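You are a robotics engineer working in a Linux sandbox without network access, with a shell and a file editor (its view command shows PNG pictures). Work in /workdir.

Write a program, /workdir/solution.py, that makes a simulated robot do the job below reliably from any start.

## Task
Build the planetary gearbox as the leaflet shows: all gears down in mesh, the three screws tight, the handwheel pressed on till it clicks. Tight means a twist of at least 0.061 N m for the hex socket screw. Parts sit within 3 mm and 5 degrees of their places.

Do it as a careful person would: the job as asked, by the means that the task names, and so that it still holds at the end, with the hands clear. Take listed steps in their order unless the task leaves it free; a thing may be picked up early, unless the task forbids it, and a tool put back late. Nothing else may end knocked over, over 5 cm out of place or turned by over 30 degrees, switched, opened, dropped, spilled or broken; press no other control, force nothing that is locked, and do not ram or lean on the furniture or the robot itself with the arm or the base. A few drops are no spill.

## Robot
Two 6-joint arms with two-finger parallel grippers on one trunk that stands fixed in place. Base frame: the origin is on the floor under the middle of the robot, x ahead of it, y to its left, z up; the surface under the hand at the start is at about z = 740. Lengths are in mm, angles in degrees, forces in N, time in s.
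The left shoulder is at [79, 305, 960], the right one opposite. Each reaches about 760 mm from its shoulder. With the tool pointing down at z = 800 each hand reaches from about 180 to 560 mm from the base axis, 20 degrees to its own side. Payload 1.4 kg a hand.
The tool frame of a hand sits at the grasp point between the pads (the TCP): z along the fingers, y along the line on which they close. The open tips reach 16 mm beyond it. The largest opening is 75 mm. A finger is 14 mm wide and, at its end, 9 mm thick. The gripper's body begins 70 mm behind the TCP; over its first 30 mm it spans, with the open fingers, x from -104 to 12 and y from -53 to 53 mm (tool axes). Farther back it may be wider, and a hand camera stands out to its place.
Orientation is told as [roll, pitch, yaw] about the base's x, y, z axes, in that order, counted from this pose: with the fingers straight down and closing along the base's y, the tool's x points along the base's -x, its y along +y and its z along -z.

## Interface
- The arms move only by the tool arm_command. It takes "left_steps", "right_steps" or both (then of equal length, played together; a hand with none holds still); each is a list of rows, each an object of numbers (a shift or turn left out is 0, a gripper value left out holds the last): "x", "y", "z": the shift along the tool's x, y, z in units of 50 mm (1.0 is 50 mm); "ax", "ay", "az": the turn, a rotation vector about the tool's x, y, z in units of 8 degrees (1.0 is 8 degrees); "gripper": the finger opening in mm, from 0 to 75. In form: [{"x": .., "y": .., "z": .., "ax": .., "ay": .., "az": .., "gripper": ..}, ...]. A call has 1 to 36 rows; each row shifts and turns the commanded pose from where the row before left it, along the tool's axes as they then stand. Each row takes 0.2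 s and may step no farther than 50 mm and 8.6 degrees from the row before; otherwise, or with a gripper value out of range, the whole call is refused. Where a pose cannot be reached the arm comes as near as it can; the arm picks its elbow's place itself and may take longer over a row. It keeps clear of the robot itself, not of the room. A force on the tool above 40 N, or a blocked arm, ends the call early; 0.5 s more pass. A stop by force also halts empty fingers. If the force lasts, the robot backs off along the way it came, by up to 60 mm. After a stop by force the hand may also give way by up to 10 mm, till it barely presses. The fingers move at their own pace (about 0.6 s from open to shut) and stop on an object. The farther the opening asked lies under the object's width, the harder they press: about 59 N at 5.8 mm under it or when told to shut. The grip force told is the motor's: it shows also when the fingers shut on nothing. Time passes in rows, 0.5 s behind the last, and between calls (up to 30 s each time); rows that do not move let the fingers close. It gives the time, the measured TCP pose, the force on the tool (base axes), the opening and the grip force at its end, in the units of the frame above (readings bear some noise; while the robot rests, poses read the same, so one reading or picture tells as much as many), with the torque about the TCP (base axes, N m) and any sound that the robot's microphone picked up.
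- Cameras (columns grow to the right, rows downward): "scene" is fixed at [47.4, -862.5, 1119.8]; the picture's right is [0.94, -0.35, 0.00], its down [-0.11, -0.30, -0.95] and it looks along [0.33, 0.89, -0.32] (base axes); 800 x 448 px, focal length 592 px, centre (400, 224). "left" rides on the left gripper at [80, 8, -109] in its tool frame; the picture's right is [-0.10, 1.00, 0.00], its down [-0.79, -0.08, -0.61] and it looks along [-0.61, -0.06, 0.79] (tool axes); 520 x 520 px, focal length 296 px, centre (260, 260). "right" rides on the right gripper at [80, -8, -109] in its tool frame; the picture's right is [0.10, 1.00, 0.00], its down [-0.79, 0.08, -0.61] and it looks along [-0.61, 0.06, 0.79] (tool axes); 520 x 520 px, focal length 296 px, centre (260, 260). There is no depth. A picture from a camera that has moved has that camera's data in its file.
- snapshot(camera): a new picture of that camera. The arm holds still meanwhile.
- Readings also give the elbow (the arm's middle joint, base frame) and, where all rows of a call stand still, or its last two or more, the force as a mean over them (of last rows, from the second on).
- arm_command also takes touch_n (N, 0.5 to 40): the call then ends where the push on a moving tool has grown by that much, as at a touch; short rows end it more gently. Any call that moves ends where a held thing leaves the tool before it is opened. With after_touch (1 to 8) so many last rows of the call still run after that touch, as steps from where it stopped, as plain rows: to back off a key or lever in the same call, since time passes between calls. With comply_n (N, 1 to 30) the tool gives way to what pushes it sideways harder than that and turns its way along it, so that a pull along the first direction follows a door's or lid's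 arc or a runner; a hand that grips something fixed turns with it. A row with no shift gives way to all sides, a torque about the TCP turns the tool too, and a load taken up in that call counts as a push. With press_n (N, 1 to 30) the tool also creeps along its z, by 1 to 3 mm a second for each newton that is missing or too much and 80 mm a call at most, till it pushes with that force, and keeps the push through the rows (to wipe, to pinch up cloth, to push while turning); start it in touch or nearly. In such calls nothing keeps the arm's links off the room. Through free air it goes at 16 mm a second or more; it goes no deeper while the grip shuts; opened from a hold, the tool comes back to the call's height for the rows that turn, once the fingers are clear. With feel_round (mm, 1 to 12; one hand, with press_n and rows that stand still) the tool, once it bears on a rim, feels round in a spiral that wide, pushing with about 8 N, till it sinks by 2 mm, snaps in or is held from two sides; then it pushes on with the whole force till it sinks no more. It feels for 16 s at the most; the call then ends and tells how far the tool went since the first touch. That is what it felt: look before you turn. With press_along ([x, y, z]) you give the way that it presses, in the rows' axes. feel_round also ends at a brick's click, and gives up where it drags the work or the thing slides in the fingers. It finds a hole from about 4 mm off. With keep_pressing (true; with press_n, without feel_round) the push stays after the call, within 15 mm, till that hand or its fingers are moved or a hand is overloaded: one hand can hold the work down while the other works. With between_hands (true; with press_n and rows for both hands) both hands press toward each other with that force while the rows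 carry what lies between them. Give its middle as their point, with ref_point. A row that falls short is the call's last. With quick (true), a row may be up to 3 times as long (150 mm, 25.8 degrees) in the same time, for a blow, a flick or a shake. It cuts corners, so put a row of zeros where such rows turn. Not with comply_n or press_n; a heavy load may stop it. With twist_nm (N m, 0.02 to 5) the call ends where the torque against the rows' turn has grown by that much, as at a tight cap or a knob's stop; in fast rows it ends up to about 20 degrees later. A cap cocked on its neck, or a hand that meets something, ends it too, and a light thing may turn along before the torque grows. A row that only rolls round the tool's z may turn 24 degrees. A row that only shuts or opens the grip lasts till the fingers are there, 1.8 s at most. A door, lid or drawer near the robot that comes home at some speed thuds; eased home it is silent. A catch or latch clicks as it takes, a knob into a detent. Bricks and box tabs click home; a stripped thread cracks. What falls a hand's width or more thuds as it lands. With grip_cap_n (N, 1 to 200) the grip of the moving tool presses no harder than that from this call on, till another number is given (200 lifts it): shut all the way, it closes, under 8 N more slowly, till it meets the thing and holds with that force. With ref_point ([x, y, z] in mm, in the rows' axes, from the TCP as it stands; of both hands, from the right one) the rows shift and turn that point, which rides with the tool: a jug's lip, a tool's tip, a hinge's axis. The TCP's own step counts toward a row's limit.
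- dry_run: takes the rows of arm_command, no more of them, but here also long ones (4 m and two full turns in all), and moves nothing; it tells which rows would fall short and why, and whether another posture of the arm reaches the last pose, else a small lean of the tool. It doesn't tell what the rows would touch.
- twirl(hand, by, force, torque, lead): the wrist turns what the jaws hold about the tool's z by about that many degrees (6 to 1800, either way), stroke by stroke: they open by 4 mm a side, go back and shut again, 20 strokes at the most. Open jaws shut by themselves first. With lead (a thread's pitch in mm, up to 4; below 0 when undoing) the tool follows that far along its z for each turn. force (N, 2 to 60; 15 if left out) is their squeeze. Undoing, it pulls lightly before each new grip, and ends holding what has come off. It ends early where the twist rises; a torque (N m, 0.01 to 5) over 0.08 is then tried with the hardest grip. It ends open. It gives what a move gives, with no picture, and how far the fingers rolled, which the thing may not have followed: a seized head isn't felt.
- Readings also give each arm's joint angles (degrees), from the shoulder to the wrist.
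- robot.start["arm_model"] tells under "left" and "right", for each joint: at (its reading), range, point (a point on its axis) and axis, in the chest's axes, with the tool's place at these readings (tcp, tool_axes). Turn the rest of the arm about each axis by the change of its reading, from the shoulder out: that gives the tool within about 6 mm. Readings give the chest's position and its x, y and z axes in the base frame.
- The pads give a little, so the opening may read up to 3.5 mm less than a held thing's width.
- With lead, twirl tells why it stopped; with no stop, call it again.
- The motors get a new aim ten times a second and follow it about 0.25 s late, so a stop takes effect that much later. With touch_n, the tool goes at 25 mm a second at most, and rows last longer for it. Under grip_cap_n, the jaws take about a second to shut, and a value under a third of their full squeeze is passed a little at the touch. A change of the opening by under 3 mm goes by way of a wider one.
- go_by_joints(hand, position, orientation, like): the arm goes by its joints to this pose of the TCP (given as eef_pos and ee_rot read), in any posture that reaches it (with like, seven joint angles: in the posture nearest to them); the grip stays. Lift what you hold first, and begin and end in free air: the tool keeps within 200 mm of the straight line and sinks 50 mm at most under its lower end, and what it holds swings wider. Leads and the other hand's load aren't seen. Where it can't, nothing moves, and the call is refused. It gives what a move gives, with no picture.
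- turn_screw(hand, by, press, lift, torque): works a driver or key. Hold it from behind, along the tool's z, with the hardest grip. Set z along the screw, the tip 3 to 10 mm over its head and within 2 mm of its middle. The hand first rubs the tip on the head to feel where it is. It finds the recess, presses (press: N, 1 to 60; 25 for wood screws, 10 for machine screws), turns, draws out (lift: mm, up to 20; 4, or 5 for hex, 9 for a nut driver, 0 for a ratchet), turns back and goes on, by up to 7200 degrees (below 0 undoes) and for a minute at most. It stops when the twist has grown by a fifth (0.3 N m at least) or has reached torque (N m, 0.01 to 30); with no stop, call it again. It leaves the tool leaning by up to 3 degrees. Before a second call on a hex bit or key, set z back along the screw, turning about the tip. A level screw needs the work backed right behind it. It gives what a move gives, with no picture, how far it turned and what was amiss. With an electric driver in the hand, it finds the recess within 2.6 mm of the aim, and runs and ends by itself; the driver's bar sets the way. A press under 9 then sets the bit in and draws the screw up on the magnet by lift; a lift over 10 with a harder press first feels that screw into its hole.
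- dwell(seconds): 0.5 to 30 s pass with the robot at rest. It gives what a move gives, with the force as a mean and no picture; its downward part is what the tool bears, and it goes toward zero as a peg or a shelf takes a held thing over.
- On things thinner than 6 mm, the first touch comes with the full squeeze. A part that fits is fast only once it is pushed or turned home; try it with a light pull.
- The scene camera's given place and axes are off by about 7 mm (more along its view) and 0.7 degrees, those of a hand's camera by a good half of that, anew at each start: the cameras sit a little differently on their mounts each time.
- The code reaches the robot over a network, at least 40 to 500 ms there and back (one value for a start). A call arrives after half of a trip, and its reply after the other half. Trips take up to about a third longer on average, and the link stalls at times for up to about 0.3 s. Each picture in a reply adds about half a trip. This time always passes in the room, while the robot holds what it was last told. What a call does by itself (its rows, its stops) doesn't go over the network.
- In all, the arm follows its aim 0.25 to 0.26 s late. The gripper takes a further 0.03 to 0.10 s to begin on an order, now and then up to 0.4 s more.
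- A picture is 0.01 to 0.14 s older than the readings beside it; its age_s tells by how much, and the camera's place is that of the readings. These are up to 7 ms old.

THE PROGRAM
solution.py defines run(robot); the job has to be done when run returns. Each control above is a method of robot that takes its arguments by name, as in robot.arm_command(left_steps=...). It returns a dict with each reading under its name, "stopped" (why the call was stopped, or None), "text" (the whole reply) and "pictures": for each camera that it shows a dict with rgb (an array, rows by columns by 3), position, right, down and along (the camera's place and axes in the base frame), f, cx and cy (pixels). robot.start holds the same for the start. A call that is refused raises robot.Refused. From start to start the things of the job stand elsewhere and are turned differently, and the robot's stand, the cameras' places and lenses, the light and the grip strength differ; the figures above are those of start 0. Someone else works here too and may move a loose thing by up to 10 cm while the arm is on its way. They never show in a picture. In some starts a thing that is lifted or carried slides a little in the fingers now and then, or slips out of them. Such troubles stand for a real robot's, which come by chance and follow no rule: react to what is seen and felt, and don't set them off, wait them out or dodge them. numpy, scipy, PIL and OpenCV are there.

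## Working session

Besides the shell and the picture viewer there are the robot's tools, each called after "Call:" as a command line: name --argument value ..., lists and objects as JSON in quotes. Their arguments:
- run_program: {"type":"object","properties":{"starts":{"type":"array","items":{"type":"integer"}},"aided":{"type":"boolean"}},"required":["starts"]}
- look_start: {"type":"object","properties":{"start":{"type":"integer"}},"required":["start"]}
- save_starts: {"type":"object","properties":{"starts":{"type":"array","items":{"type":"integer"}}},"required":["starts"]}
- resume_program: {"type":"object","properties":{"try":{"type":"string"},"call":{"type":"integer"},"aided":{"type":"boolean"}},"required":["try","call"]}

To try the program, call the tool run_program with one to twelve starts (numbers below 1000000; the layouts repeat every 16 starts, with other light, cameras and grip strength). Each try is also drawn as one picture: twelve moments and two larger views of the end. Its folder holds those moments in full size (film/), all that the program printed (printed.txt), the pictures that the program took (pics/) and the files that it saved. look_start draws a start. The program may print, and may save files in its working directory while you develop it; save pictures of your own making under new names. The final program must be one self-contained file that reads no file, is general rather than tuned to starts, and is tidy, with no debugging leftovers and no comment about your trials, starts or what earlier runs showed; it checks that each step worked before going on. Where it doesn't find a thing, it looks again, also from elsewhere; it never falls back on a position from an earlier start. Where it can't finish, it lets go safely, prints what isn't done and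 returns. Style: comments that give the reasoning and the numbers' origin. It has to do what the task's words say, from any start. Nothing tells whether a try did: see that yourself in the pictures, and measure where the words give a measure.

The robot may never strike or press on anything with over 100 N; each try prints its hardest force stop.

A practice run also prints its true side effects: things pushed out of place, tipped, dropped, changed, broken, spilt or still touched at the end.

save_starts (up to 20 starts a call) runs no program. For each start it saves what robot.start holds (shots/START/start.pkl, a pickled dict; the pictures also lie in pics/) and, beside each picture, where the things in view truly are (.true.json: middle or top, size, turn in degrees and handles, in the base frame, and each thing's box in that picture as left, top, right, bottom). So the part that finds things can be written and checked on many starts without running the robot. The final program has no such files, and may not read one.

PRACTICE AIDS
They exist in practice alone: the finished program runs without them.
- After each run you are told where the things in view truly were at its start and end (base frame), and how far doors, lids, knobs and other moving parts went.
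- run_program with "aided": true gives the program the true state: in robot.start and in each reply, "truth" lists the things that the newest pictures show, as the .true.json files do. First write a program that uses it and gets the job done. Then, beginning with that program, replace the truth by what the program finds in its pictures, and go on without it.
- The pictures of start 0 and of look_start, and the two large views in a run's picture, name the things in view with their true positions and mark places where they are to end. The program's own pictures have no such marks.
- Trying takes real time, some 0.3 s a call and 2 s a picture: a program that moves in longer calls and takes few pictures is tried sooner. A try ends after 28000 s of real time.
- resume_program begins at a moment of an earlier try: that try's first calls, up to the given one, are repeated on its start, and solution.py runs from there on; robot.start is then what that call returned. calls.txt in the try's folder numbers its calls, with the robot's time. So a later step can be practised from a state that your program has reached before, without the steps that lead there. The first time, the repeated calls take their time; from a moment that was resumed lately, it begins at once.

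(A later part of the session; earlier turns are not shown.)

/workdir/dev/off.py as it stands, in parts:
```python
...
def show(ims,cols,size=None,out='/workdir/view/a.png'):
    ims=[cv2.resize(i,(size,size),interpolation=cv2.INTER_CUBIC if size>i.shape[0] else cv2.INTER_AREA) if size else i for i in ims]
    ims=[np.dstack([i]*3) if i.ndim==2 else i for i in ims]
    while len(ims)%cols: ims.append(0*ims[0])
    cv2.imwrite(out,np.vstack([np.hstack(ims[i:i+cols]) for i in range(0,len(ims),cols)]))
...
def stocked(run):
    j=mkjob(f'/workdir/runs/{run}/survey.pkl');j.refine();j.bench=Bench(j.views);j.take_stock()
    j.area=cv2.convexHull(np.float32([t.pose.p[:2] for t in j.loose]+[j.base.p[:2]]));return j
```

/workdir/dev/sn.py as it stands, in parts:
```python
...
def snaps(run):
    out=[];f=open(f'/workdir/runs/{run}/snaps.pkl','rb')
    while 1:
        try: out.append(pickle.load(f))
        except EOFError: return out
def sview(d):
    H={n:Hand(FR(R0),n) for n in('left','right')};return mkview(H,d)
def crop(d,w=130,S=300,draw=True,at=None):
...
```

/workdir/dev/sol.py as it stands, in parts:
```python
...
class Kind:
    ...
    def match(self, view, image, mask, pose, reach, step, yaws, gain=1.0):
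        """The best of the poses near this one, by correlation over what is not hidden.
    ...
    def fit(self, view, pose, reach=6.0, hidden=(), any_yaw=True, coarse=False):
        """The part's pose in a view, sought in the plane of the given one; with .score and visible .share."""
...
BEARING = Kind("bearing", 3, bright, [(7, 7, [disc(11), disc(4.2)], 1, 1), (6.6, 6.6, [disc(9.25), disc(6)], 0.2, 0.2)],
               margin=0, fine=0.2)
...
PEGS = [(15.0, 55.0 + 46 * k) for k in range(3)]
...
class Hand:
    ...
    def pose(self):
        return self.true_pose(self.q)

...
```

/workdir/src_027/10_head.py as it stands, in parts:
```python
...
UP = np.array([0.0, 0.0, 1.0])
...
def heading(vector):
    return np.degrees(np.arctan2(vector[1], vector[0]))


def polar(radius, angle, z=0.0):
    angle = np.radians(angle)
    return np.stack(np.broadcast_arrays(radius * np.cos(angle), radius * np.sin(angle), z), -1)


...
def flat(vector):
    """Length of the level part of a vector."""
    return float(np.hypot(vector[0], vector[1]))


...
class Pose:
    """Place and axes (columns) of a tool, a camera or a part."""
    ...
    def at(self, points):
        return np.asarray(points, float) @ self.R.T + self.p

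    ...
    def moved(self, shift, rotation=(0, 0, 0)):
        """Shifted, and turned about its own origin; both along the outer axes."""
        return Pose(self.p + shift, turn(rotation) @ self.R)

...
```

```bash
cd /workdir; cat dev/sn.py; cat dev/seg.sh; sed -n 1,245p src/60_job.py
```

```text
from off import *
K={k.name:k for k in (*PARTS,LYING)}
def snaps(run):
    out=[];f=open(f'/workdir/runs/{run}/snaps.pkl','rb')
    while 1:
        try: out.append(pickle.load(f))
        except EOFError: return out
def sview(d):
    H={n:Hand(FR(R0),n) for n in('left','right')};return mkview(H,d)
def crop(d,w=130,S=300,draw=True,at=None):
    v=sview(d);pose=Pose(*d['pose']) if d['pose'] else None;k=K.get(d['kind'])
    c=v.project(at if at is not None else pose.at([0,0,k.height/2]) if pose else v.tool.at([0,0,30]))
    M=np.array([[-S/w,0,S/2+c[0]*S/w],[0,-S/w,S/2+c[1]*S/w]]);im=cv2.warpAffine(u8(v.rgb),M,(S,S),flags=cv2.INTER_CUBIC)
    if pose and draw:
        for b,t,O,_,_ in k.layers:
            for o in O:
                p=v.project(pose.at(np.column_stack([o,0*o[:,0]+t])))@M[:,:2].T+M[:,2]
                for x,y in p[::max(1,len(p)//20) if len(p)<60 else 1]: cv2.circle(im,(int(round(x)),int(round(y))),0,(0,255,0),2 if len(p)<60 else 1)
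    return im
if __name__=='__main__':
    D=snaps(sys.argv[1]);w=int(sys.argv[2]);S=int(sys.argv[3]);ims=[]
    idx=[i for a in sys.argv[5:] for i in (range(int(a.split('-')[0]),int(a.split('-')[-1])+1))]
    for i in idx:
        if i>=len(D): continue
        im=crop(D[i],w,S);cv2.putText(im,f"{i} {D[i]['tag']}",(3,14),0,.5,(0,255,255),1);ims.append(im)
    show(ims,int(sys.argv[4]))
#!/bin/bash
# seg.sh RUN 'start regex' [n lines]
awk -v p="$2" '!f && $0 ~ "^== " && index($0,p){f=1;print;next} f && /^(==|!!)/{print;exit} f' /workdir/runs/$1/log.txt | grep -vE "^ +mesh|^   gear|^ base|^ keeper" | awk '/^   #/{printf "#%s ",$2;next}{print}' | sed 's/ aside/ as/; s/-0\.0\b/0/g; s/\b0\.0\b/0/g' | cut -c1-125 | head -${3:-60}

# ---------------------------------------------------------------- the bench

class Thing:
    """A part and where it is: on the bench, or once it is built in, in the base's frame."""

    def __init__(self, kind, pose):
        self.kind, self.pose = kind, pose
        self.askew = False          # it does not lie flat, so it cannot be built in as it is taken
        self.turned = 0.0           # degrees that a screw has been driven in
        self.tight = False


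# Wide pictures are taken from these places of the right hand (x, y, yaw); the left hand's are mirrored.
LOOKOUTS = ((250, -130, 25), (390, -90, 25), (440, -250, 0), (400, -400, -15), (250, -380, -10))
OTHER_LOOKOUTS = ((280, -230, 0), (310, -70, 50), (430, -150, -30), (470, -300, 45), (410, -430, 35), (300, -450, 15))


class Survey:
    """Calibrates the arms, and keeps track of where everything is."""

    def __init__(self, robot):
        self.robot = robot
        self.hands = [Hand(robot, "right"), Hand(robot, "left")]
        self.start_views = {hand: View(hand, robot.start["pictures"][hand.name]) for hand in self.hands}
        self.views = []                 # the wide pictures in which parts are looked for
        self.base = self.board = self.bench = self.area = None
        self.loose, self.built, self.failed_picks = [], [], []

    def placed(self, kind):
        return [thing for thing in self.built if thing.kind is kind]

    def room(self, without=None):
        room = Room(self.bench.backdrop, self.base, self.board)
        for thing in self.loose:
            if thing is not without:
                room.add_part(thing.kind, thing.pose)
        for thing in self.built:
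            if thing is not without:
                room.add_part(thing.kind, self.base @ thing.pose)
        return room

    def handle(self):
        """A solid that covers the key's handle."""
        return self.board.at(list(product((-39, 39), (-13, 13), (HANDLE_BOTTOM - 3, HANDLE_TOP + 3))))

    def dark_solids(self, thing):
        """Solids that cover what stands near a screw and could pass for a piece of it."""
        board = list(product(np.add(BOARD_SIDES[:2], (-2, 2)), np.add(BOARD_SIDES[2:], (-2, 2)), (0, BOARD_TOP)))
        solids = [self.handle(), self.board.at(board), self.board.at(np.vstack([circle(13, 0), circle(13, HOLDER_TOP)])),
                  self.base.at(np.vstack([circle(DISC_RADIUS + 2, 0), circle(DISC_RADIUS + 2, DISC_TOP)]))]
        near = [other for other in self.loose if other is not thing and flat(other.pose.p - thing.pose.p) < 100]
        return solids + [solid for other in near if other.kind is not KEEPER for solid in other.kind.solids(other.pose, 1.5)]

    @staticmethod
    def parking(hand):
        return Pose([270, -380 * hand.side, 950], tool_axes(0))

    def park(self, hand):
        here = hand.pose
        if here.p[2] < 900:
            hand.go(within_reach(hand, Pose([*here.p[:2], 925], here.R)))
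        hand.go(self.parking(hand), step=45, rest=0)

    def first_look(self, hand):
        """Wide pictures from the bench's near edge, where nothing tall stands; they also show the fingers."""
        views = [self.start_views[hand]]
        for x, y, yaw in ((265, 380, -10), (265, 260, 0), (275, 140, 15)):
            hand.go(Pose([x, -y * hand.side, 935], tool_axes(yaw * hand.side)), step=45, rest=2)
            views.append(hand.look())
        hand.gains = wood_gains(views)
        for view in views:
            view.balance(hand.gains)
        hand.fingers = views[0], finger_edges(views)
        calibrate([hand], Pose([0, 0, TABLE]))
        self.views += views
        return views

    def wide_look(self, hand, lookouts, height=945):
        """Pictures of the bench from above, with shut fingers, which hide less."""
        views = []
        for x, y, yaw in lookouts:
            pose = within_reach(hand, Pose([x, y * hand.side, height], tool_axes(yaw * hand.side, 3)))
            hand.go(pose, step=45, grip=0, rest=2)
            views.append(hand.look())
        self.views += views
        return views

    def sight_base(self, view, near=None):
        """Add a view of the bare base to its hand's calibration, if it shows well."""
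        view.update()
        place, score = spot_base(view, near, 260 if near is None else 120)
        base = fit_base(view, Pose(place), doubt=10, tilt_doubt=3, find_yaw=True) if score > 0.45 else None
        if base is None or base.posts_seen < 2 or base.rim_points < 45:
            return False
        view.hand.sightings.append((view.q, view.camera.inverse() @ base))
        self.base = calibrate([hand for hand in self.hands if hand.sightings], self.base or
                              Pose([*base.p[:2], TABLE], rz(base.yaw)))
        return True

    def study_base(self, hand):
        """Look at the base from several sides and heights, which tells the arm's joint offsets apart."""
        for swing, ahead, height, lean in ((0, 20, 170, 0), (-50, 40, 130, 0), (-85, 30, 90, 0), (0, 45, 90, 0),
                                           (50, 40, 130, 0), (85, 30, 90, 0), (0, -20, 150, 20)):
            pose = vantage(hand, self.base.p, swing, ahead, height, lean)
            if pose is not None:
                hand.go(pose, grip=75, rest=2)
                self.views.append(hand.look())
                self.sight_base(self.views[-1], self.base.p)
                note("base", hand.name, swing, pose.p, len(hand.sightings), hand.offsets, self.base.p, self.base.yaw)

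    def survey(self):
        """The readings are off by degrees, so both arms are first calibrated against the base and the parts."""
        self.park(self.hands[1])
        for hand in self.hands:
            any(self.sight_base(view) for view in self.first_look(hand)[::-1])
            if self.base is None and hand is self.hands[-1]:
                any(self.sight_base(view) for view in self.wide_look(hand, OTHER_LOOKOUTS))
            self.park(hand)
        if self.base is None:
            any(self.sight_base(view) for view in self.wide_look(self.hands[0], OTHER_LOOKOUTS))
        if self.base is None:
            raise Trouble("the base was not found")
        for hand in self.hands:
            self.study_base(hand)
            self.wide_look(hand, LOOKOUTS)
            self.park(hand)
        for view in self.views:
            view.update()
        keep("survey", dict(state=freeze(self), views=[frozen_view(v) for v in self.views]))
        self.refine()
        self.bench = Bench(self.views)

    def refine(self):
        """Parts that show from several places carry the calibration over to the rest of the bench."""
        marks = []
        for kind in (SUN, PLANET, RING, KEEPER, SCREW, HANDWHEEL):
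            for best in self.seen(kind, TABLE, 30)[:kind.count]:
                marks.append([(pose.view, pose.at([0, 0, kind.middle])) for pose in best.group if pose.share > 0.8])
        self.base = calibrate(self.hands, self.base, [mark for mark in marks if len(mark) > 1])
        for view in self.views:
            view.update()

    def seen(self, kind, z, within):
        return agree([pose for view in self.views for pose in sightings(view, kind, z)], within)

    def take_stock(self):
        """Find the board and the loose parts in the wide pictures."""
        bearings = self.seen(BEARING, TABLE + BOARD_TOP, 12)
        self.board = self.find_board(bearings[:3]) or self.board
        if self.board is None:
            raise Trouble("the board with the key was not found")
        self.loose = []
        for kind in sorted(PARTS, key=lambda kind: -kind.radius):
            found = [Thing(kind, pose) for pose in self.seen(kind, TABLE, 10 + kind.radius / 4)
                     if self.plausible(kind, pose)]
            if kind is BEARING:
                found += [Thing(kind, pose) for pose in bearings if self.room().on_board(pose.p)]
            if kind is SCREW:
                found = [self.judged(thing) for thing in found[:12]]
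            kept = []
            for thing in sorted(found, key=lambda thing: -thing.pose.weight * 0.4 ** self.failures_at(thing)):
                if all(flat(thing.pose.p - other.pose.p) > 12 for other in kept):
                    kept.append(thing)
            self.loose += kept[:kind.count - len(self.placed(kind))]
        if self.area is None:           # where the parts lay at first, the bench is known to be free for them
            self.area = cv2.convexHull(np.float32([thing.pose.p[:2] for thing in self.loose] + [self.base.p[:2]]))
        [note("stock", thing.kind.name, thing.pose.p, thing.pose.weight, thing.pose.yaw) for thing in self.loose]

    def judged(self, thing):
        """What a supposed screw turns out to be; one that many views showed counts for more."""
        kind, pose = judge_screw(self.views, thing.pose, self.dark_solids(thing))
        pose.weight *= min(0.5 + thing.pose.weight / 4, 1)
        return Thing(kind, pose)

    def failures_at(self, thing):
        """How often nothing could be taken from a thing's place; it may only look like a part."""
        return sum(flat(place - thing.pose.p) < 12 for place in self.failed_picks)

    def plausible(self, kind, pose):
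        """Pegs, holes and posts look like screws, but no part lies inside another thing."""
        return self.room().gaps(pose.at([[0, 0, 1.0]]))[0] > 0 and (kind.radius > 12 or len(pose.group) > 1)

    def find_board(self, bearings):
        """The board's pose, from the key's red handle and then from the board's own dark edges and pegs."""
        handles = self.seen(HANDLE, TABLE + HANDLE_BOTTOM, 25)
        if not handles or not (bearings or self.board):
            return None
        handle = handles[0]
        toward = self.board.at([0, 100, 0]) if self.board else np.median([pose.p for pose in bearings], 0)
        guess = Pose([*handle.p[:2], TABLE], rz(handle.yaw + (0 if handle.inverse().at(toward)[1] > 0 else 180)))
        corners = guess.at(np.column_stack([box(*BOARD_SIDES), np.zeros(4)]))
        views = [view for view in self.views if view.shows(corners).sum() > 2]
        fits = []
        for view in sorted(views, key=lambda view: flat(view.camera.p - guess.p))[:4]:
            image, mask = view.tinted(dark), view.free_of([HANDLE.hull(handle)]).astype(np.float32)
            pose = BOARD.match(view, image, mask, guess, 20, 2.0, np.arange(-8, 8.1, 2))
            fits.append(BOARD.match(view, image, mask, pose, 3, 1.0, [-1, 0, 1]))
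        fits = [pose for pose in fits if pose.score > 0.4]
        note("board", guess.p, guess.yaw, [(f.p, f.yaw, f.score) for f in fits])
        if not fits:
            return self.board or guess
        return Pose(np.median([pose.p for pose in fits], 0),
                    guess.R @ rz(np.median([wrap(pose.yaw - guess.yaw) for pose in fits])))

    def see_base(self, view, doubt=4.0, guess=None):
        """Correct the base's pose from a view; False if it is not there."""
        hidden, keepers, near = view.hand.load(view.tool), self.placed(KEEPER), guess or self.base
        covers = [thing.kind.hull(near @ thing.pose, 1.5) for thing in self.placed(RING) + keepers]
        base = fit_base(view, near, hidden + covers, doubt, posts=not keepers, find_yaw=guess is not None)
        note(" base", None if base is None else (base.p - self.base.p, wrap(base.yaw - self.base.yaw), base.R[:2, 2] * 57.3, base.rim_points, base.posts_seen))
        if base is None or abs(base.p[2] - TABLE) > 8:
            return False
        yaw = base.yaw
        for keeper in keepers:          # it hides the posts, and tells the base's turn in their stead
            pose = KEEPER.fit(view, base @ keeper.pose, 2, hidden, any_yaw=False)
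            if pose.score < 0.6 or abs(wrap(pose.yaw - base.yaw, 120)) > 3:
                pose = KEEPER.fit(view, base @ keeper.pose, 2, hidden)
            note(" keeper", (base.inverse() @ pose).p, wrap(pose.yaw - base.yaw, 120), pose.score, pose.share)
            if pose.score < 0.45:
                return False
            yaw = pose.yaw
        # The base looks the same every 120 degrees; it is taken to have turned the least.
        self.base = base @ Pose([0, 0, 0], rz(self.base.yaw + wrap(yaw - self.base.yaw, 120) - base.yaw))
        return True

    def find_base(self, views):
        """Look for the base in these views, also where it may have been pushed to."""
        spots = [(*spot_base(view, self.base.p, 130, laden=True), view) for view in views]
        for place, score, view in sorted(spots, key=lambda spot: -spot[1])[:4]:
            note(" spot", place - self.base.p, score)
            if score > 0.35 and self.see_base(view, 12, Pose(place, self.base.R)):
                return True
        return False

    def look_again(self, closer):
        """Forget where the loose things were, and find them anew."""
        self.views = []
        for hand in self.hands:
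            self.wide_look(hand, LOOKOUTS)
            self.wide_look(hand, OTHER_LOOKOUTS, 920 if closer else 945)
            self.park(hand)
        keep(f"look{int(self.hands[1].reply['time_s'])}", dict(state=freeze(self), views=[frozen_view(v) for v in self.views], built=[(t.kind.name, t.pose.p, t.pose.R) for t in self.built]))
        self.find_base(self.views)
        self.take_stock()
```

```bash
cd /workdir; for r in runs/02[2-8]_*; do echo -n "$r: "; awk '/^== ring/{f=1;printf "%s %s %s %s %s %s| ",$4,$5,$6,$8,$9,$10;next} /^==/{f=0} f&&/^ touch/{printf "T%s ",$4} f&&/^ at grasp/{printf "G%s ",$5} f&&/^ shut/{printf "S%s ",$2}' $r/log.txt | cut -c1-200; echo; done | grep "|"; sed -n 390,400p runs/028_start132/log.txt | grep "#"; grep -n "^RING" -A6 src/30_parts.py | cut -c1-220
```

```text
runs/023_start80: [315.7 167.7 740.0] left 0 0.00| T-1.7] G2.0] S10.50 
runs/023_start83: [331.6 237.6 740.0] left 0 0.00| T-1.7] G2.0] S10.50 
runs/025_start103: [377.5 194.8 740.0] left 0 0.00| T0.8] G2.0] S9.10 
runs/025_start98: [391.8 62.9 740.0] right 0 0.02| T3.5] G2.0] G-0.8] S9.30 
runs/025_start99: [330.9 238.6 740.0] left 0 0.00| T-1.1] G2.0] S10.60 
runs/027_start114: [390.5 65.6 740.0] right 0 0.02| T4.9] G-2.0] G2.1] S9.30 
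runs/027_start118: [288.0 79.0 740.0] right 0 0.00| T7.3] T7.5] T4.8] G-2.0] G1.5] S9.20 
runs/027_start121: [453.9 2.1 740.0] right 0 0.03| T6.1] T5.9] G-2.0] G2.2] G0.6] S9.10 
runs/027_start122: [344.6 151.4 740.0] left 0 0.00| T-0.4] G-2.0] S9.50 
runs/028_start132: [292.5 112.9 740.0] right 0 0.00| T10.1] T10.0] T7.5] [292.8 112.9 740.0] right 0 0.00| T9.8] T7.5] T10.0] [293.4 113.2 740.0] right 0 0.00| T9.3] T9.9] T7.2] [293.3 113.1 740.0] right 0 0.00| T10.3] 
runs/028_start134: [286.4 79.9 740.0] right 0 0.00| T4.2] G-2.0] G1.7] S9.20 
   # 59 find
   # 60 find
   # 61 find
191:RING = Kind("ring gear", 1, orange, gear(48, [(46.4, 2.3), (48, 1.75), (50.5, 0.85)], [(47.1, 2.7), (48.6, 2.4), (50.5, 1.2)],
192-                                         15, 0.5, (57,)), period=7.5, fine=0.4)
193-KEEPER = Kind("keeper", 1, white, [
194-    (0, 8, [three_arms(54, 8, 13.5), disc(5.4)] + [disc(2.75, *polar(30, a)[:2]) for a in POST_ANGLES], 0.5, 1)],
195-    period=120, fine=0.3)
196-HANDWHEEL = Kind("handwheel", 1, red, [(0, 13, [disc(16.5)], 0.7, 1), (13, 16, [disc(15.5)], 0.7, 1)])
197-# A bearing's steel mirrors its surroundings; the dark seal between its rings is what shows steadily.
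```

```bash
cd /workdir/dev; python3 sn.py 028_start132 420 420 3 59-61
```

```text
(no output)
```

View /workdir/view/a.png

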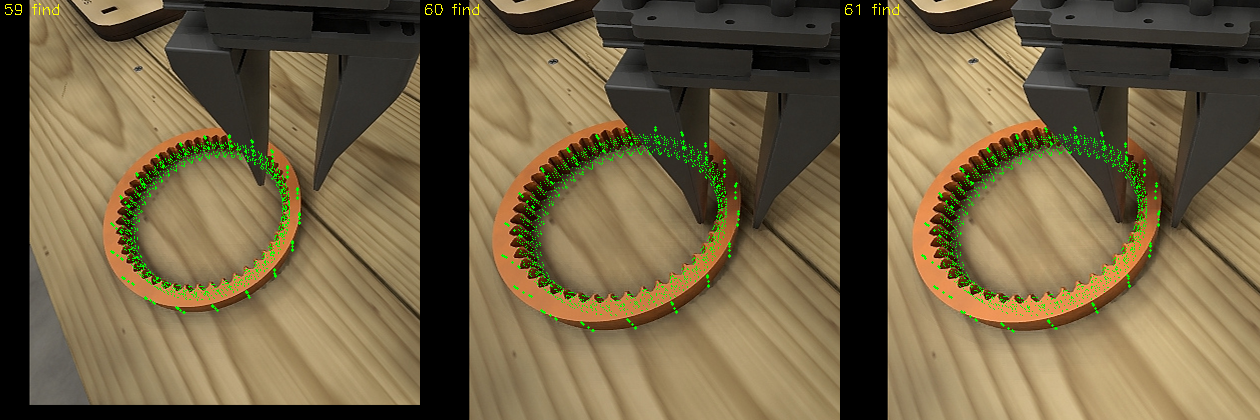

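```bash
cd /workdir/dev; cat > t62.py <<'E'
import re,glob,numpy as np
rows=[]
for f in sorted(glob.glob('/workdir/runs/02[3-9]_*/log.txt')):
    cur=None
    for l in open(f):
        m=re.match(r'== (.*?) \[(\S+) (\S+) (\S+)\] (\w+) (\w+) (\S+)',l)
        if m: cur=[f.split('/')[3],m[1],float(m[2]),float(m[3]),m[6],int(m[7])]
        elif l.startswith(' touch') and cur:
            rows.append(cur+[float(re.match(r' touch \[\S+ \S+ (\S+)\]',l)[1])]);cur=None
for hand in('right','left'):
    R=[r for r in rows if r[4]==hand and abs(r[5])<=21];s=1 if hand=='right' else -1
    print(hand)
    for lo,hi in((-450,-300),(-300,-200),(-200,-100),(-100,-30),(-30,30),(30,200)):
        e=[r[6] for r in R if lo<=r[3]*s<hi]
        if e: print(lo,hi,len(e),'mean %.1f sd %.1f min %.1f max %.1f'%(np.mean(e),np.std(e),min(e),max(e)))
for run in sorted({r[0] for r in rows})[-8:]:
    print(run,' '.join(f'{r[4][0]}{r[1][:2]}({r[2]:.0f},{r[3]:.0f}):{r[6]}' for r in rows if r[0]==run and abs(r[5])<=21)[:520])
E
python3 t62.py; grep -n "^def calibrate" -A62 ../src/20_view.py
```

```text
right
-450 -300 23 mean -0.3 sd 1.2 min -2.2 max 2.2
-300 -200 27 mean -0.2 sd 1.3 min -2.5 max 2.5
-200 -100 27 mean -0.2 sd 1.9 min -3.1 max 4.9
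-100 -30 25 mean 0.6 sd 1.9 min -3.3 max 3.1
-30 30 11 mean 4.0 sd 1.2 min 2.3 max 6.1
30 200 10 mean 7.5 sd 2.6 min 3.5 max 10.3
left
-450 -300 14 mean 4.0 sd 7.3 min -1.9 max 14.0
-300 -200 21 mean -2.9 sd 1.7 min -6.4 max -0.1
-200 -100 22 mean -2.4 sd 1.4 min -5.8 max 0.8
-100 -30 7 mean -1.5 sd 1.2 min -3.8 max -0.0
-30 30 9 mean -0.4 sd 1.3 min -2.4 max 1.8
30 200 1 mean 2.9 sd 0.0 min 2.9 max 2.9
027_start114 rbe(524,-277):-1.2 rbe(493,-322):-1.8 rbe(506,-360):-0.6 rsu(337,-76):1.0 lpl(510,48):-3.8 rpl(340,-60):1.5 lpl(487,133):-3.9 rpl(341,-60):1.4 lpl(540,220):-4.7 rpl(340,-60):1.5 rri(390,66):4.9 rke(357,-12):2.3 rsc(531,-179):-0.3 rsc(409,-420):-2.2 rsc(375,-238):-1.3 rha(393,-313):-1.5
027_start118 rbe(417,-200):1.4 rbe(404,-242):0.9 rbe(395,-294):0.9 rsu(530,-132):4.9 rpl(399,-99):2.4 lpl(373,234):-2.7 lpl(402,137):-2.8 lpl(400,139):-3.0 lpl(530,216):-4.4 rri(288,79):7.3 rke(472,9):3.8 rsc(386,10):4.4 rsc(537,-242):2.2 lly(424,29):-2.4 lly(372,549):14.0
027_start121 rbe(534,-271):-0.2 rbe(508,-317):-0.5 rbe(491,-359):-0.6 rsu(379,-331):-0.7 lpl(554,111):-3.8 rpl(460,0):5.7 rpl(390,-327):-0.8 lpl(448,151):-3.4 rpl(386,-61):1.6 rpl(387,-328):-0.4 lpl(577,241):-4.8 rpl(385,-60):1.5 rri(454,2):6.1 rke(592,-174):1.0 rsc(417,-267):-0.8 rsc(541,-28):2.4 rsc(405,-270):-0.9 rha(404,-269):-0.5
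027_start122 rbe(434,-181):-1.8 rbe(478,-156):-1.9 rbe(431,-256):-1.8 rsu(319,-310):-1.8 lpl(464,42):-0.8 lpl(478,146):-2.2 lpl(446,281):-2.9 lpl(429,239):-2.4 lpl(488,239):-2.7 lpl(430,225):-2.3 lri(345,151):-0.4 rke(350,-168):-1.4 rsc(452,-92):-1.2 rsc(333,-243):-1.8 rsc(338,-251):-1.6 rha(577,-234):-2.5
028_start132 rbe(448,-228):2.5 rbe(429,-274):1.7 rbe(316,-8):4.6 rsu(312,-365):0.1 lpl(498,104):-5.8 lpl(247,264):-0.1 lpl(536,243):-6.4 lpl(247,265):-0.4 rpl(345,-5):4.9 rri(292,113):10.1 rri(293,113):9.8 rri(293,113):9.3 rri(293,113):10.3 rri(294,113):10.0
028_start133 rbe(413,-147):-0.1 rbe(393,-195):-0.4
028_start134 rbe(417,-198):0.7 rbe(404,-240):0.2 rbe(395,-292):0.4 rsu(529,-130):2.5 rpl(399,-98):2.0 lpl(371,235):-4.1 lpl(528,217):-6.2 rpl(325,-31):3.1 rri(286,80):4.2 rke(471,10):3.1 rsc(386,9):3.8 rsc(537,-240):1.6
028_start136 rbe(369,-254):1.0 rbe(344,-322):0.8 rbe(384,-341):2.2 rbe(368,-255):1.1 rbe(326,-150):1.6 rsu(432,-320):1.8 rpl(309,167):5.4 lpl(474,102):-5.1 rpl(340,-46):3.0 lpl(274,256):-3.0 rpl(341,-46):2.8 rpl(337,-151):1.6 rpl(336,-152):1.8 rpl(339,-149):1.7 rpl(338,-151):1.5
300:def calibrate(hands, base, marks=()):
301-    """Fit each arm's joint offsets and camera mount, and the base's place, to all that was seen.
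302-
303-    marks holds, for each part that several views show, a list of (view, point on the part).
304-    The expected spreads: joint readings 1.5 degrees, mounts 4 mm and 0.3 degrees (from the
305-    description); play in the joints leaves 1 mm and 0.2 degrees in each sighting.
306-    """
307-    spread = np.tile([1.5] * 6 + [4.0] * 3 + [0.3] * 3, len(hands))
308-    shown = [(k, view, point) for k, mark in enumerate(marks) for view, point in mark]
309-    member = np.array([k for k, _, _ in shown], int)
310-    rays = np.array([view.camera.inverse().at(point) for _, view, point in shown]).reshape(-1, 3)
311-    heights = np.array([point[2] for _, _, point in shown])
312-    angles = np.array([view.q for _, view, _ in shown]).reshape(-1, 6)
313-    sides = np.array([view.hand.side for _, view, _ in shown])
314-    doubts = 1.0 + (np.linalg.norm(rays, axis=1) / 300) ** 3
315-
316-    def cameras(hand, q):
317-        tools = forward(q + hand.offsets, hand.side)
318-        return tools.p + tools.R @ hand.mount.p, tools.R @ hand.mount.R
319-
320-    def unpack(x):
321-        for k, hand in enumerate(hands):
322-            own = x[3 + 12 * k:15 + 12 * k]
323-            hand.offsets, hand.mount = own[:6], camera_mount(hand.side).moved(own[6:9], own[9:])
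324-        return base.moved([x[0], x[1], 0], [0, 0, x[2]])
325-
326-    def misfit(x):
327-        moved = unpack(x)
328-        errors, places = [x[:3] / 100, x[3:] / spread], np.zeros((len(shown), 2))
329-        for hand in hands:
330-            view, (points, edges, normals) = hand.fingers
331-            errors.append(np.sum((view.project(points, hand.mount) - edges) * normals, 1) / 0.5)
332-            if hand.sightings:
333-                eyes, axes = cameras(hand, np.array([q for q, _ in hand.sightings]))
334-                offsets = np.array([seen.p for _, seen in hand.sightings])
335-                R = moved.R.T @ axes @ np.array([seen.R for _, seen in hand.sightings])
336-                turned = np.column_stack([R[:, :2, 2] * 57.3, wrap(heading(R[:, :, 0].T), 120)])
337-                weights = np.minimum(1.0, 200 / np.linalg.norm(offsets, axis=1, keepdims=True))
338-                errors += [(eyes + np.einsum("nij,nj->ni", axes, offsets) - moved.p) * weights, turned / 0.2 * weights]
339-            own = sides == hand.side
340-            eyes, axes = cameras(hand, angles[own])
341-            along = np.einsum("nij,nj->ni", axes, rays[own])
342-            places[own] = (eyes + along * ((heights[own] - eyes[:, 2]) / along[:, 2])[:, None])[:, :2]
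343-        for column in places.T:
344-            means = np.bincount(member, column / doubts ** 2) / np.bincount(member, 1 / doubts ** 2)
345-            errors.append((column - means[member]) / doubts)
346-        return np.concatenate([error.ravel() for error in errors])
347-    fit = least_squares(misfit, np.zeros(3 + len(spread)), loss="soft_l1", f_scale=1.5, ftol=1e-5)
348-    return unpack(fit.x)
```

```bash
cd /workdir; sed -n '96,103p;130,150p;234,243p' runs/028_start132/log.txt | cut -c1-170; echo; grep -nE "^(==|!!)|stock bear|refind|pegs|   #" runs/028_start133/log.txt | cut -c1-150 | sed -n '18,60p'
```

```text
== bearing [425.6 -318.3 752.0] relay right 45 0.23 0.02 6.78 3.47 t 203.90
 refind bearing [1.2 -2.5 0.0] 0.00 0.86 1.00 False
   # 13 find
 pegs 21.55 False 0.67
 touch [-0.8 -0.4 1.5] [-1.5 0.1 0.1] [-7.8 2.9 13.6]
 refind bearing [-3.6 2.9 0.0] 0.00 0.52 1.00 True
   # 14 find
!! trouble the bearing is not where it was
== bearing [426.3 -319.2 752.0] relay right 42 0.80 0.02 8.31 3.62 t 277.60
 refind bearing [0.4 -1.5 0.0] 0.00 0.85 1.00 False
   # 15 find
 pegs 21.44 False 0.63
 touch [4.8 -8.0 6.8] [-2.9 -1.8 -1.3] [-6.5 1.1 15.0]
 refind bearing [-0.9 1.6 0.0] 0.00 0.72 1.00 True
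   # 16 find
 pegs 21.16 False 0.00
 touch [-0.3 -1.4 1.2] [-1.6 -0.3 0.2] [-6.7 2.0 14.2]
 refind bearing [-2.3 1.0 0.0] 0.00 0.71 1.00 True
   # 17 find
 pegs 22.77 False 0.00
 at grasp [-2.1 0.1 -0.5]
 at grasp [0.3 0.9 0.0]
 shut 20.20 56.60 [0.3 -2.2 0.2]
   # 18 held
 held [4.6 0.0 18.0] [-0.2 -2.2 -0.0] 0.00 0.75 0.77 20.20
   # 19 held
 held [4.5 0.1 18.0] [-0.0 -2.2 0.0] 0.00 0.73 0.78 20.20
 put down [310.0 -15.0 740.0] [5.7 7.0 3.2] [-0.6 -0.8 5.9]
== bearing [315.7 -8.0 740.0] direct right 0 0.00 0.02 0.02 0.00 t 354.40
== planet [247.4 264.2 740.0] direct left 0 0.52 0.07 2.34 0.24 t 480.90
 refind planet [-0.8 1.3 0.0] -0.75 0.97 1.00 False
   # 39 find
 touch [-2.4 -0.8 -0.1] [0.2 0.9 -0.1] [-1.0 1.6 25.9]
 refind planet [-2.2 -2.2 0.0] -0.08 0.95 1.00 False
   # 40 find
 at grasp [-1.1 -0.9 -1.5]
  cut stopped in row 1 (left hand): the force on the tool passed its limit at 40 N (the readings are from after the stop); the commanded pose is now the measured one 
!! trouble stopped in row 1 (left hand): the force on the tool passed its limit at 40 N (the readings are from after the stop); the commanded pose is now the measured one
 spot [-1.5 -4.5 0.0] 0.96

68: pegs 44.55 False 0.64
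70: refind bearing [-0.5 -1.2 0.0] 0.00 0.78 1.00 False
71:   # 7 find
72: pegs 44.87 False 0.69
75:   # 8 held
77:   # 9 held
80:   # 10 held
87:   # 11 after
89:== bearing [442.7 -222.7 752.0] direct right -7 1.55 0.00 2.05 0.77 t 209.90
90: refind bearing [-1.9 0.2 0.0] 0.00 0.54 1.00 False
91:   # 12 find
92:!! trouble the bearing is not where it was
115:stock bearing [442.9 -223.3 752.0] 0.74 0.00
119:== bearing [442.9 -223.3 752.0] direct right -7 1.56 0.00 2.05 0.78 t 281.20
120: refind bearing [-1.6 0.7 0.0] 0.00 0.53 1.00 False
121:   # 13 find
122:!! trouble the bearing is not where it was
145:stock bearing [442.8 -223.1 752.0] 0.78 0.00
149:== bearing [442.8 -223.1 752.0] direct right -7 1.58 0.00 2.07 0.81 t 382.90
150: refind bearing [-1.5 -0.1 0.0] 0.00 0.54 1.00 False
151:   # 14 find
152:!! trouble the bearing is not where it was
175:stock bearing [442.9 -223.3 752.0] 0.80 0.00
179:== bearing [442.9 -223.3 752.0] direct right -7 1.56 0.00 2.06 0.80 t 484.20
180: refind bearing [-1.9 0.0 0.0] 0.00 0.54 1.00 False
181:   # 15 find
182:!! trouble the bearing is not where it was
205:stock bearing [442.8 -223.4 752.0] 0.62 0.00
209:== bearing [442.8 -223.4 752.0] direct right -7 1.56 0.00 2.05 0.78 t 585.40
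210: refind bearing [-1.5 -0.5 0.0] 0.00 0.52 1.00 False
211:   # 16 find
212:!! trouble the bearing is not where it was
```

```bash
cd /workdir/dev; grep -nE "stock bear|^(==|!!)|refind|pegs|   #.*find|touch|shut|put down" ../runs/028_start136/log.txt | cut -c1-130 | head -50; python3 - <<'E'
from sn import *
ims=[]
for run,idx in(('028_start133',(12,13)),('028_start132',(0,1))):
    D=snaps(run)
    for i in idx: ims.append(crop(D[i],110,320))
show(ims,4)
E
grep -n "^BEARING" -B1 -A4 ../src/30_parts.py | cut -c1-200; grep -n "^PEG\|^BOARD\|^HOLDER\|^HANDLE" ../src/*.py | cut -c1-200
```

```text
35:stock bearing [342.8 -321.4 752.0] 3.75 0.00
36:stock bearing [385.8 -341.2 752.0] 2.14 0.00
37:stock bearing [368.8 -254.4 752.0] 1.20 0.00
41:== bearing [368.8 -254.4 752.0] direct right 0 0.37 0.04 0.41 0.16 t 91.00
42: refind bearing [0.2 -0.3 0.0] 0.00 0.66 1.00 False
43:   # 0 find
44: pegs 14.77 True 0.53
45: touch [-0.3 -0.1 1.0] [0.2 0.1 0.2] [-1.2 0.4 11.2]
46: refind bearing [0.2 -0.2 0.0] 0.00 0.53 1.00 False
47:   # 1 find
48:!! trouble the bearing is not where it was
71:stock bearing [343.5 -321.9 752.0] 1.82 0.00
72:stock bearing [384.4 -341.0 752.0] 1.50 0.00
73:stock bearing [368.1 -254.7 752.0] 1.26 0.00
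77:== bearing [343.5 -321.9 752.0] direct right 0 0.00 0.05 0.05 0.00 t 192.60
78: refind bearing [-1.3 -0.7 0.0] 0.00 0.88 1.00 False
79:   # 2 find
80: pegs 43.25 False 0.60
81: touch [-2.7 -0.2 0.8] [0.0 0.4 0.2] [-2.0 0.5 11.3]
82: refind bearing [-0.6 -0.2 0.0] 0.00 0.79 1.00 False
83:   # 3 find
84: pegs 44.00 False 0.58
86: shut 20.10 50.70 [1.8 -0.5 -0.6]
101:== bearing [384.4 -341.0 752.0] direct right -7 1.94 1.43 3.37 2.02 t 256.30
102: refind bearing [-2.2 1.4 0.0] 0.00 0.84 1.00 False
103:   # 8 find
104: pegs 0.93 False 0.50
105: touch [-0.0 -0.3 2.2] [0.4 -0.1 -0.2] [-1.5 0.2 10.1]
108: shut 20.40 50.80 [0.4 0.4 0.1]
123:== bearing [368.1 -254.7 752.0] direct right -7 0.17 1.75 1.92 0.09 t 296.10
124: refind bearing [-1.0 -0.3 0.0] 0.00 0.76 1.00 False
125:   # 13 find
126: pegs 15.77 True 0.64
127: touch [0.5 0.0 1.1] [0.1 -0.2 -0.2] [-2.0 -0.4 9.6]
128: refind bearing [1.5 0.1 0.0] 0.00 0.64 1.00 False
129:   # 14 find
130: pegs 15.29 True 0.70
132: shut 20.20 51.30 [1.1 0.3 -0.4]
137: put down [325.0 -150.0 740.0] [1.0 0.4 0.9] [-0.2 -1.0 7.2]
138:== bearing [326.0 -149.6 740.0] direct right -7 0.00 1.75 1.75 0.00 t 324.00
139: refind bearing [-1.6 -0.2 0.0] 0.00 0.87 1.00 False
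140:   # 17 find
141: touch [0.9 0.9 1.6] [-0.2 -0.6 0.2] [-0.1 -1.5 9.4]
142: refind bearing [0.5 -0.6 0.0] 0.00 0.83 1.00 False
143:   # 18 find
145: shut 20.30 50.50 [-1.3 1.3 -0.8]
160:== sun gear [432.0 -320.0 740.0] direct right 0 0.00 2.05 2.05 0.00 t 355.90
161: refind sun gear [-1.1 -1.8 0.0] -0.12 0.97 1.00 False
162:   # 23 find
163: touch [0.9 -0.1 1.8] [0.1 0.1 -0.1] [-1.7 0.0 8.0]
197-# A bearing's steel mirrors its surroundings; the dark seal between its rings is what shows steadily.
198:BEARING = Kind("bearing", 3, bright, [(7, 7, [disc(11), disc(4.2)], 1, 1), (6.6, 6.6, [disc(9.25), disc(6)], 0.2, 0.2)],
199-               margin=0, fine=0.2)
200-SCREW = Kind("screw", 3, dark, [(0, 0.7, [disc(1.6)], 1, 1), (0.7, 1.4, [disc(2.1)], 1, 1), (1.4, 10, [disc(2.5)], 1, 1),
201-                                (10, 14.5, [disc(4.1)], 1, 1), (14.5, 15, [disc(3.7)], 1, 1)], fine=0.2)
202-# A screw that has fallen over rests on its head's edge and its tip, which points along x and 11.5 degrees down.
../src/30_parts.py:211:BOARD_SIDES = (-57, 39, -33, 176)
../src/30_parts.py:212:BOARD_TOP, PEG_SHOULDER, PEG_TOP, HOLDER_TOP, HANDLE_BOTTOM, HANDLE_TOP = 12.0, 18.0, 23.0, 60.0, 108.0, 135.0
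../src/30_parts.py:213:PEGS = [(15.0, 55.0 + 46 * k) for k in range(3)]
../src/30_parts.py:214:HANDLE = Kind("key", 1, red, [(0, HANDLE_TOP - HANDLE_BOTTOM, [box(-36, 36, -10, 10)], 0.7, 1)], period=180, fine=1.0)
../src/30_parts.py:215:BOARD = Kind("board", 1, dark, [
```

View /workdir/view/a.png

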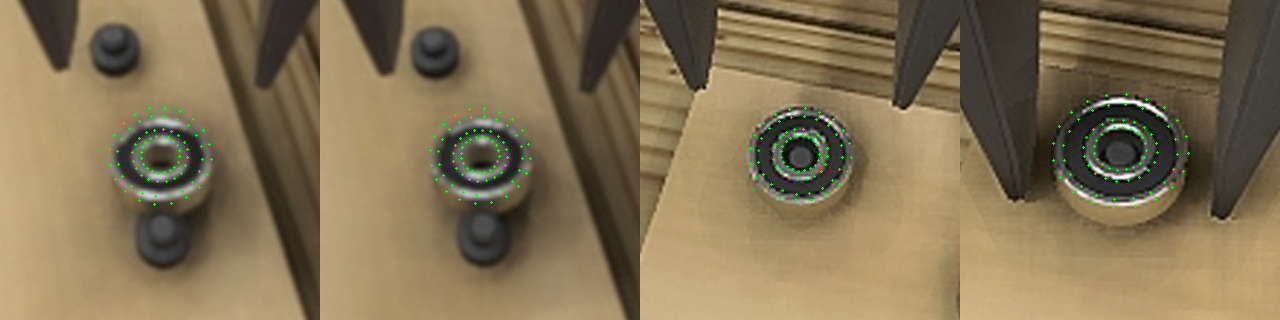

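```bash
cd /workdir; sed -n '/^class Kind/,/^def gear/p' src/30_parts.py | head -150; sed -n '/    def from_above/,/    def find_pattern/p' src/20_view.py
```

```text
class Kind:
    """A kind of part: a stack of prisms (bottom, top, outlines, shade of the side, shade of the top)."""

    def __init__(self, name, count, tint, layers, period=0.0, margin=3.0, fine=0.25):
        self.name, self.count, self.tint, self.layers = name, count, tint, layers
        self.period = period            # the turn after which it looks the same; 0 if it is round
        self.margin, self.fine = margin, fine
        self.height = max(layer[1] for layer in layers)
        self.middle = (self.height + min(layer[0] for layer in layers)) / 2
        self.radius = max(np.linalg.norm(np.vstack(layer[2]), axis=1).max() for layer in layers)

    def hull(self, pose, grown=0.0):
        rims = [circle(np.linalg.norm(np.vstack(outlines), axis=1).max() + grown, z, 16)
                for bottom, top, outlines, _, _ in self.layers for z in (0 if bottom == top else bottom, top)]
        return pose.at(np.vstack(rims))

    def solids(self, pose, grown=0.0):
        """Convex solids that together cover the part; the ring and the keeper leave room to look past them."""
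        if self.radius < 30:
            return [self.hull(pose, grown)]
        if self.period < 120:
            pieces = [np.vstack([polar(r, a + np.array([0, 10, 20])) for r in (46 - grown, 57.5 + grown)])
                      for a in range(0, 360, 20)]
        else:
            arm = np.column_stack([box(-5, 54 + grown, -10 - grown, 10 + grown), np.zeros(4)])
            pieces = [arm @ rz(angle).T for angle in POST_ANGLES]
        return [pose.at(np.vstack([piece, piece + UP * self.height])) for piece in pieces]

    def draw(self, eye, yaw, half, step):
        """The part's tops, its sides and its surroundings, as a camera at eye casts them on the plane at mid-height."""
        size = 2 * round(half / step) + 1
        canvas = np.zeros((2 * size, 2 * size, 3), np.uint8)
        slope = flat(eye) / max(eye[2] - self.height, 1.0)
        for bottom, top, outlines, side, face in self.layers:
            outlines = [points @ rz(yaw)[:2, :2].T for points in outlines]
            for z in np.linspace(bottom, top, 1 + int(np.ceil((top - bottom) * slope / max(step, 0.5)))):
                grow = (eye[2] - self.height / 2) / (eye[2] - z)
                cast = [np.rint((((points - eye[:2]) * grow + eye[:2]) * 2 / step + size - 0.5) * 16).astype(np.int32)
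                        for points in outlines]
                cv2.fillPoly(canvas, cast, (int(250 * face), 0, 1) if z == top else (0, int(250 * side), 1), shift=4)
        shades = cv2.resize(canvas[..., :2].astype(np.float32) / 250, (size, size), interpolation=cv2.INTER_AREA)
        support = cv2.distanceTransform(1 - canvas[::2, ::2, 2], cv2.DIST_L2, 3) <= self.margin / step
        return shades, support.astype(np.float32)

    def match(self, view, image, mask, pose, reach, step, yaws, gain=1.0):
        """The best of the poses near this one, by correlation over what is not hidden.

        How bright the sides are against the tops depends on the light: gain is the factor on the
        sides' shade, and the result tells in .gain which one would have fitted best.
        """
        eye = pose.inverse().at(view.camera.p)
        plane = pose @ Pose([0, 0, self.height / 2])
        half = self.radius + self.margin + 1 + self.height / 2 * min(flat(eye) / max(eye[2] - self.height, 1), 3)
        wide = (round(half / step) + round(reach / step) + 1) * step
        patch = view.from_above(image, plane, wide, step)
        seen = (view.from_above(mask, plane, wide, step) > 0.99).astype(np.float32)
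        patch = patch * seen / max(float((patch * seen).max()), 1e-6)

        def total(a, b):
            return cv2.matchTemplate(a, b, cv2.TM_CCORR)
        results = []
        for yaw in yaws:
            faces, support = self.draw(eye, yaw, half, step)
            faces = blur(faces, 0.9 / view.scale(pose.p) / step)
            shades = (faces[..., 0] + gain * faces[..., 1]) * support
            n, both = total(seen, support) + 1e-3, total(patch, shades)
            found, wanted = total(patch, support), total(seen, shades)
            spread = (total(patch * patch, support) - found ** 2 / n) * (total(seen, shades ** 2) - wanted ** 2 / n)
            share = wanted / shades.sum()
            scores = (both - found * wanted / n) / np.sqrt(np.maximum(spread, 0) + (0.004 * n) ** 2) * (share > 0.2)
            column, row, score = peak(scores)
            results.append((score, column, row, share[round(row), round(column)], yaw, faces, support))
        best = int(np.argmax([result[0] for result in results]))
        score, column, row, share, yaw, faces, support = results[best]
        if 0 < best < len(yaws) - 1:
            a, c = results[best - 1][0], results[best + 1][0]
            yaw += (yaws[1] - yaws[0]) * 0.5 * (a - c) / min(a - 2 * score + c, -1e-9)
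        window = np.s_[round(row):round(row) + len(support), round(column):round(column) + len(support)]
        used = seen[window] * support > 0
        tops, sides, _ = np.linalg.lstsq(np.column_stack([faces[used], support[used]]), patch[window][used], rcond=None)[0]
        middle = (len(scores) - 1) / 2
        pose = pose @ Pose([(column - middle) * step, (row - middle) * step, 0], rz(yaw))
        pose.score, pose.share, pose.gain = score, float(share), float(np.clip(sides / max(tops, 1e-3), 0.3, 2.2))
        return pose

    def fit(self, view, pose, reach=6.0, hidden=(), any_yaw=True, coarse=False):
        """The part's pose in a view, sought in the plane of the given one; with .score and visible .share."""
        image, mask = view.tinted(evened(self.tint)), view.free_of(hidden).astype(np.float32)
        step = max(0.8 / view.scale(pose.p), self.radius / 60, reach / 60)
        count = int(np.ceil(np.radians(self.period) * self.radius / max(2 * step, 1.2))) if any_yaw else 0
        count = min(count, 20)
        yaws = np.arange(count) * self.period / count if count > 1 else [0.0]
        pose = self.match(view, image, mask, pose, reach, step, yaws)
        if coarse:
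            return pose
        notch = self.period / count if count > 1 else min(self.period / 6, 3.0)
        for spread in (notch, 0, notch / 2):
            pose = self.match(view, image, mask, pose, max(2 * step, 1.0), self.fine,
                              [-spread, 0, spread] if spread else [0.0], pose.gain)
        return pose


def gear(count, flank, end, height, side, more=(), taper=2.5):
    def from_above(self, image, pose, half, step):
        """The picture as it falls on the x-y plane of a pose; columns go along x, rows along y."""
        ticks = np.arange(-round(half / step), round(half / step) + 1) * step
        x, y = np.meshgrid(ticks, ticks)
        pixels = self.project(pose.at(np.dstack([x, y, 0 * x]))).astype(np.float32)
        return cv2.remap(image, pixels[..., 0], pixels[..., 1], cv2.INTER_LINEAR)

    def find_pattern(self, image, pose, pattern, reach, step):
```

```bash
cd /workdir/dev; sed -n '/^class Pose/,/^def /p' ../src/10_head.py | grep -n "def \|\"\"\"" ; cat > t63.py <<'E'
from sn import *
for run,idx,board in(('028_start133',(12,14),None),('028_start136',(0,1,13,14),None)):
    D=snaps(run);job=stocked(run)
    pegs=job.board.at([[*p,0] for p in PEGS])
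    for i in idx:
        v=sview(D[i]);pose=Pose(*D[i]['pose']);peg=min(pegs,key=lambda p:flat(p-pose.p));h=heading(peg-pose.p);row=[]
        for t in(0,12,18,24,30,36):
            f=BEARING.fit(v,Pose(pose.p+UP*11*np.sin(np.radians(t))).moved([0,0,0],polar(t,h-90)),5)
            c=f.at([0,0,3.5])-pose.p
            row.append(f'{t}:{f.score:.2f}({c[0]:.1f},{c[1]:.1f})')
        print('R',run,i,round(flat(peg-pose.p),1),round(h),' '.join(row))
E
python3 t63.py | grep "^R"
```

```text
2:    """Place and axes (columns) of a tool, a camera or a part."""
4:    def __init__(self, place, axes=np.eye(3)):
8:    def __matmul__(self, other):
11:    def at(self, points):
14:    def inverse(self):
17:    def moved(self, shift, rotation=(0, 0, 0)):
18:        """Shifted, and turned about its own origin; both along the outer axes."""
22:    def yaw(self):
35:def shoulder(side):
R 028_start133 12 17.4 -103 0:0.55(-0.0,-0.0) 12:0.75(-0.5,-2.1) 18:0.84(-0.7,-3.0) 24:0.83(-0.9,-4.0) 30:0.63(-1.2,-5.2) 36:0.26(3.7,6.4)
R 028_start133 14 16.8 -106 0:0.54(0.0,-0.0) 12:0.75(-0.5,-2.0) 18:0.84(-0.7,-3.0) 24:0.82(-0.9,-4.0) 30:0.60(-1.2,-5.1) 36:0.25(6.2,5.3)
R 028_start136 0 13.9 26 0:0.66(0.0,0.0) 12:0.92(-0.5,-0.3) 18:0.95(-0.7,-0.4) 24:0.96(-0.9,-0.5) 30:0.96(-1.0,-0.6) 36:0.96(-1.2,-0.6)
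R 028_start136 1 14.3 27 0:0.53(-0.0,-0.0) 12:0.90(-1.1,-0.6) 18:0.93(-1.5,-0.7) 24:0.87(-1.8,-0.9) 30:0.81(-2.0,-1.0) 36:0.77(-2.2,-1.1)
R 028_start136 13 15.7 23 0:0.76(0.0,0.0) 12:0.94(-0.3,-0.2) 18:0.96(-0.4,-0.3) 24:0.97(-0.5,-0.3) 30:0.97(-0.6,-0.4) 36:0.95(-0.6,-0.4)
R 028_start136 14 14.8 26 0:0.65(-0.0,0.0) 12:0.94(-0.6,-0.3) 18:0.96(-0.9,-0.5) 24:0.94(-1.1,-0.6) 30:0.91(-1.3,-0.7) 36:0.90(-1.4,-0.8)
```

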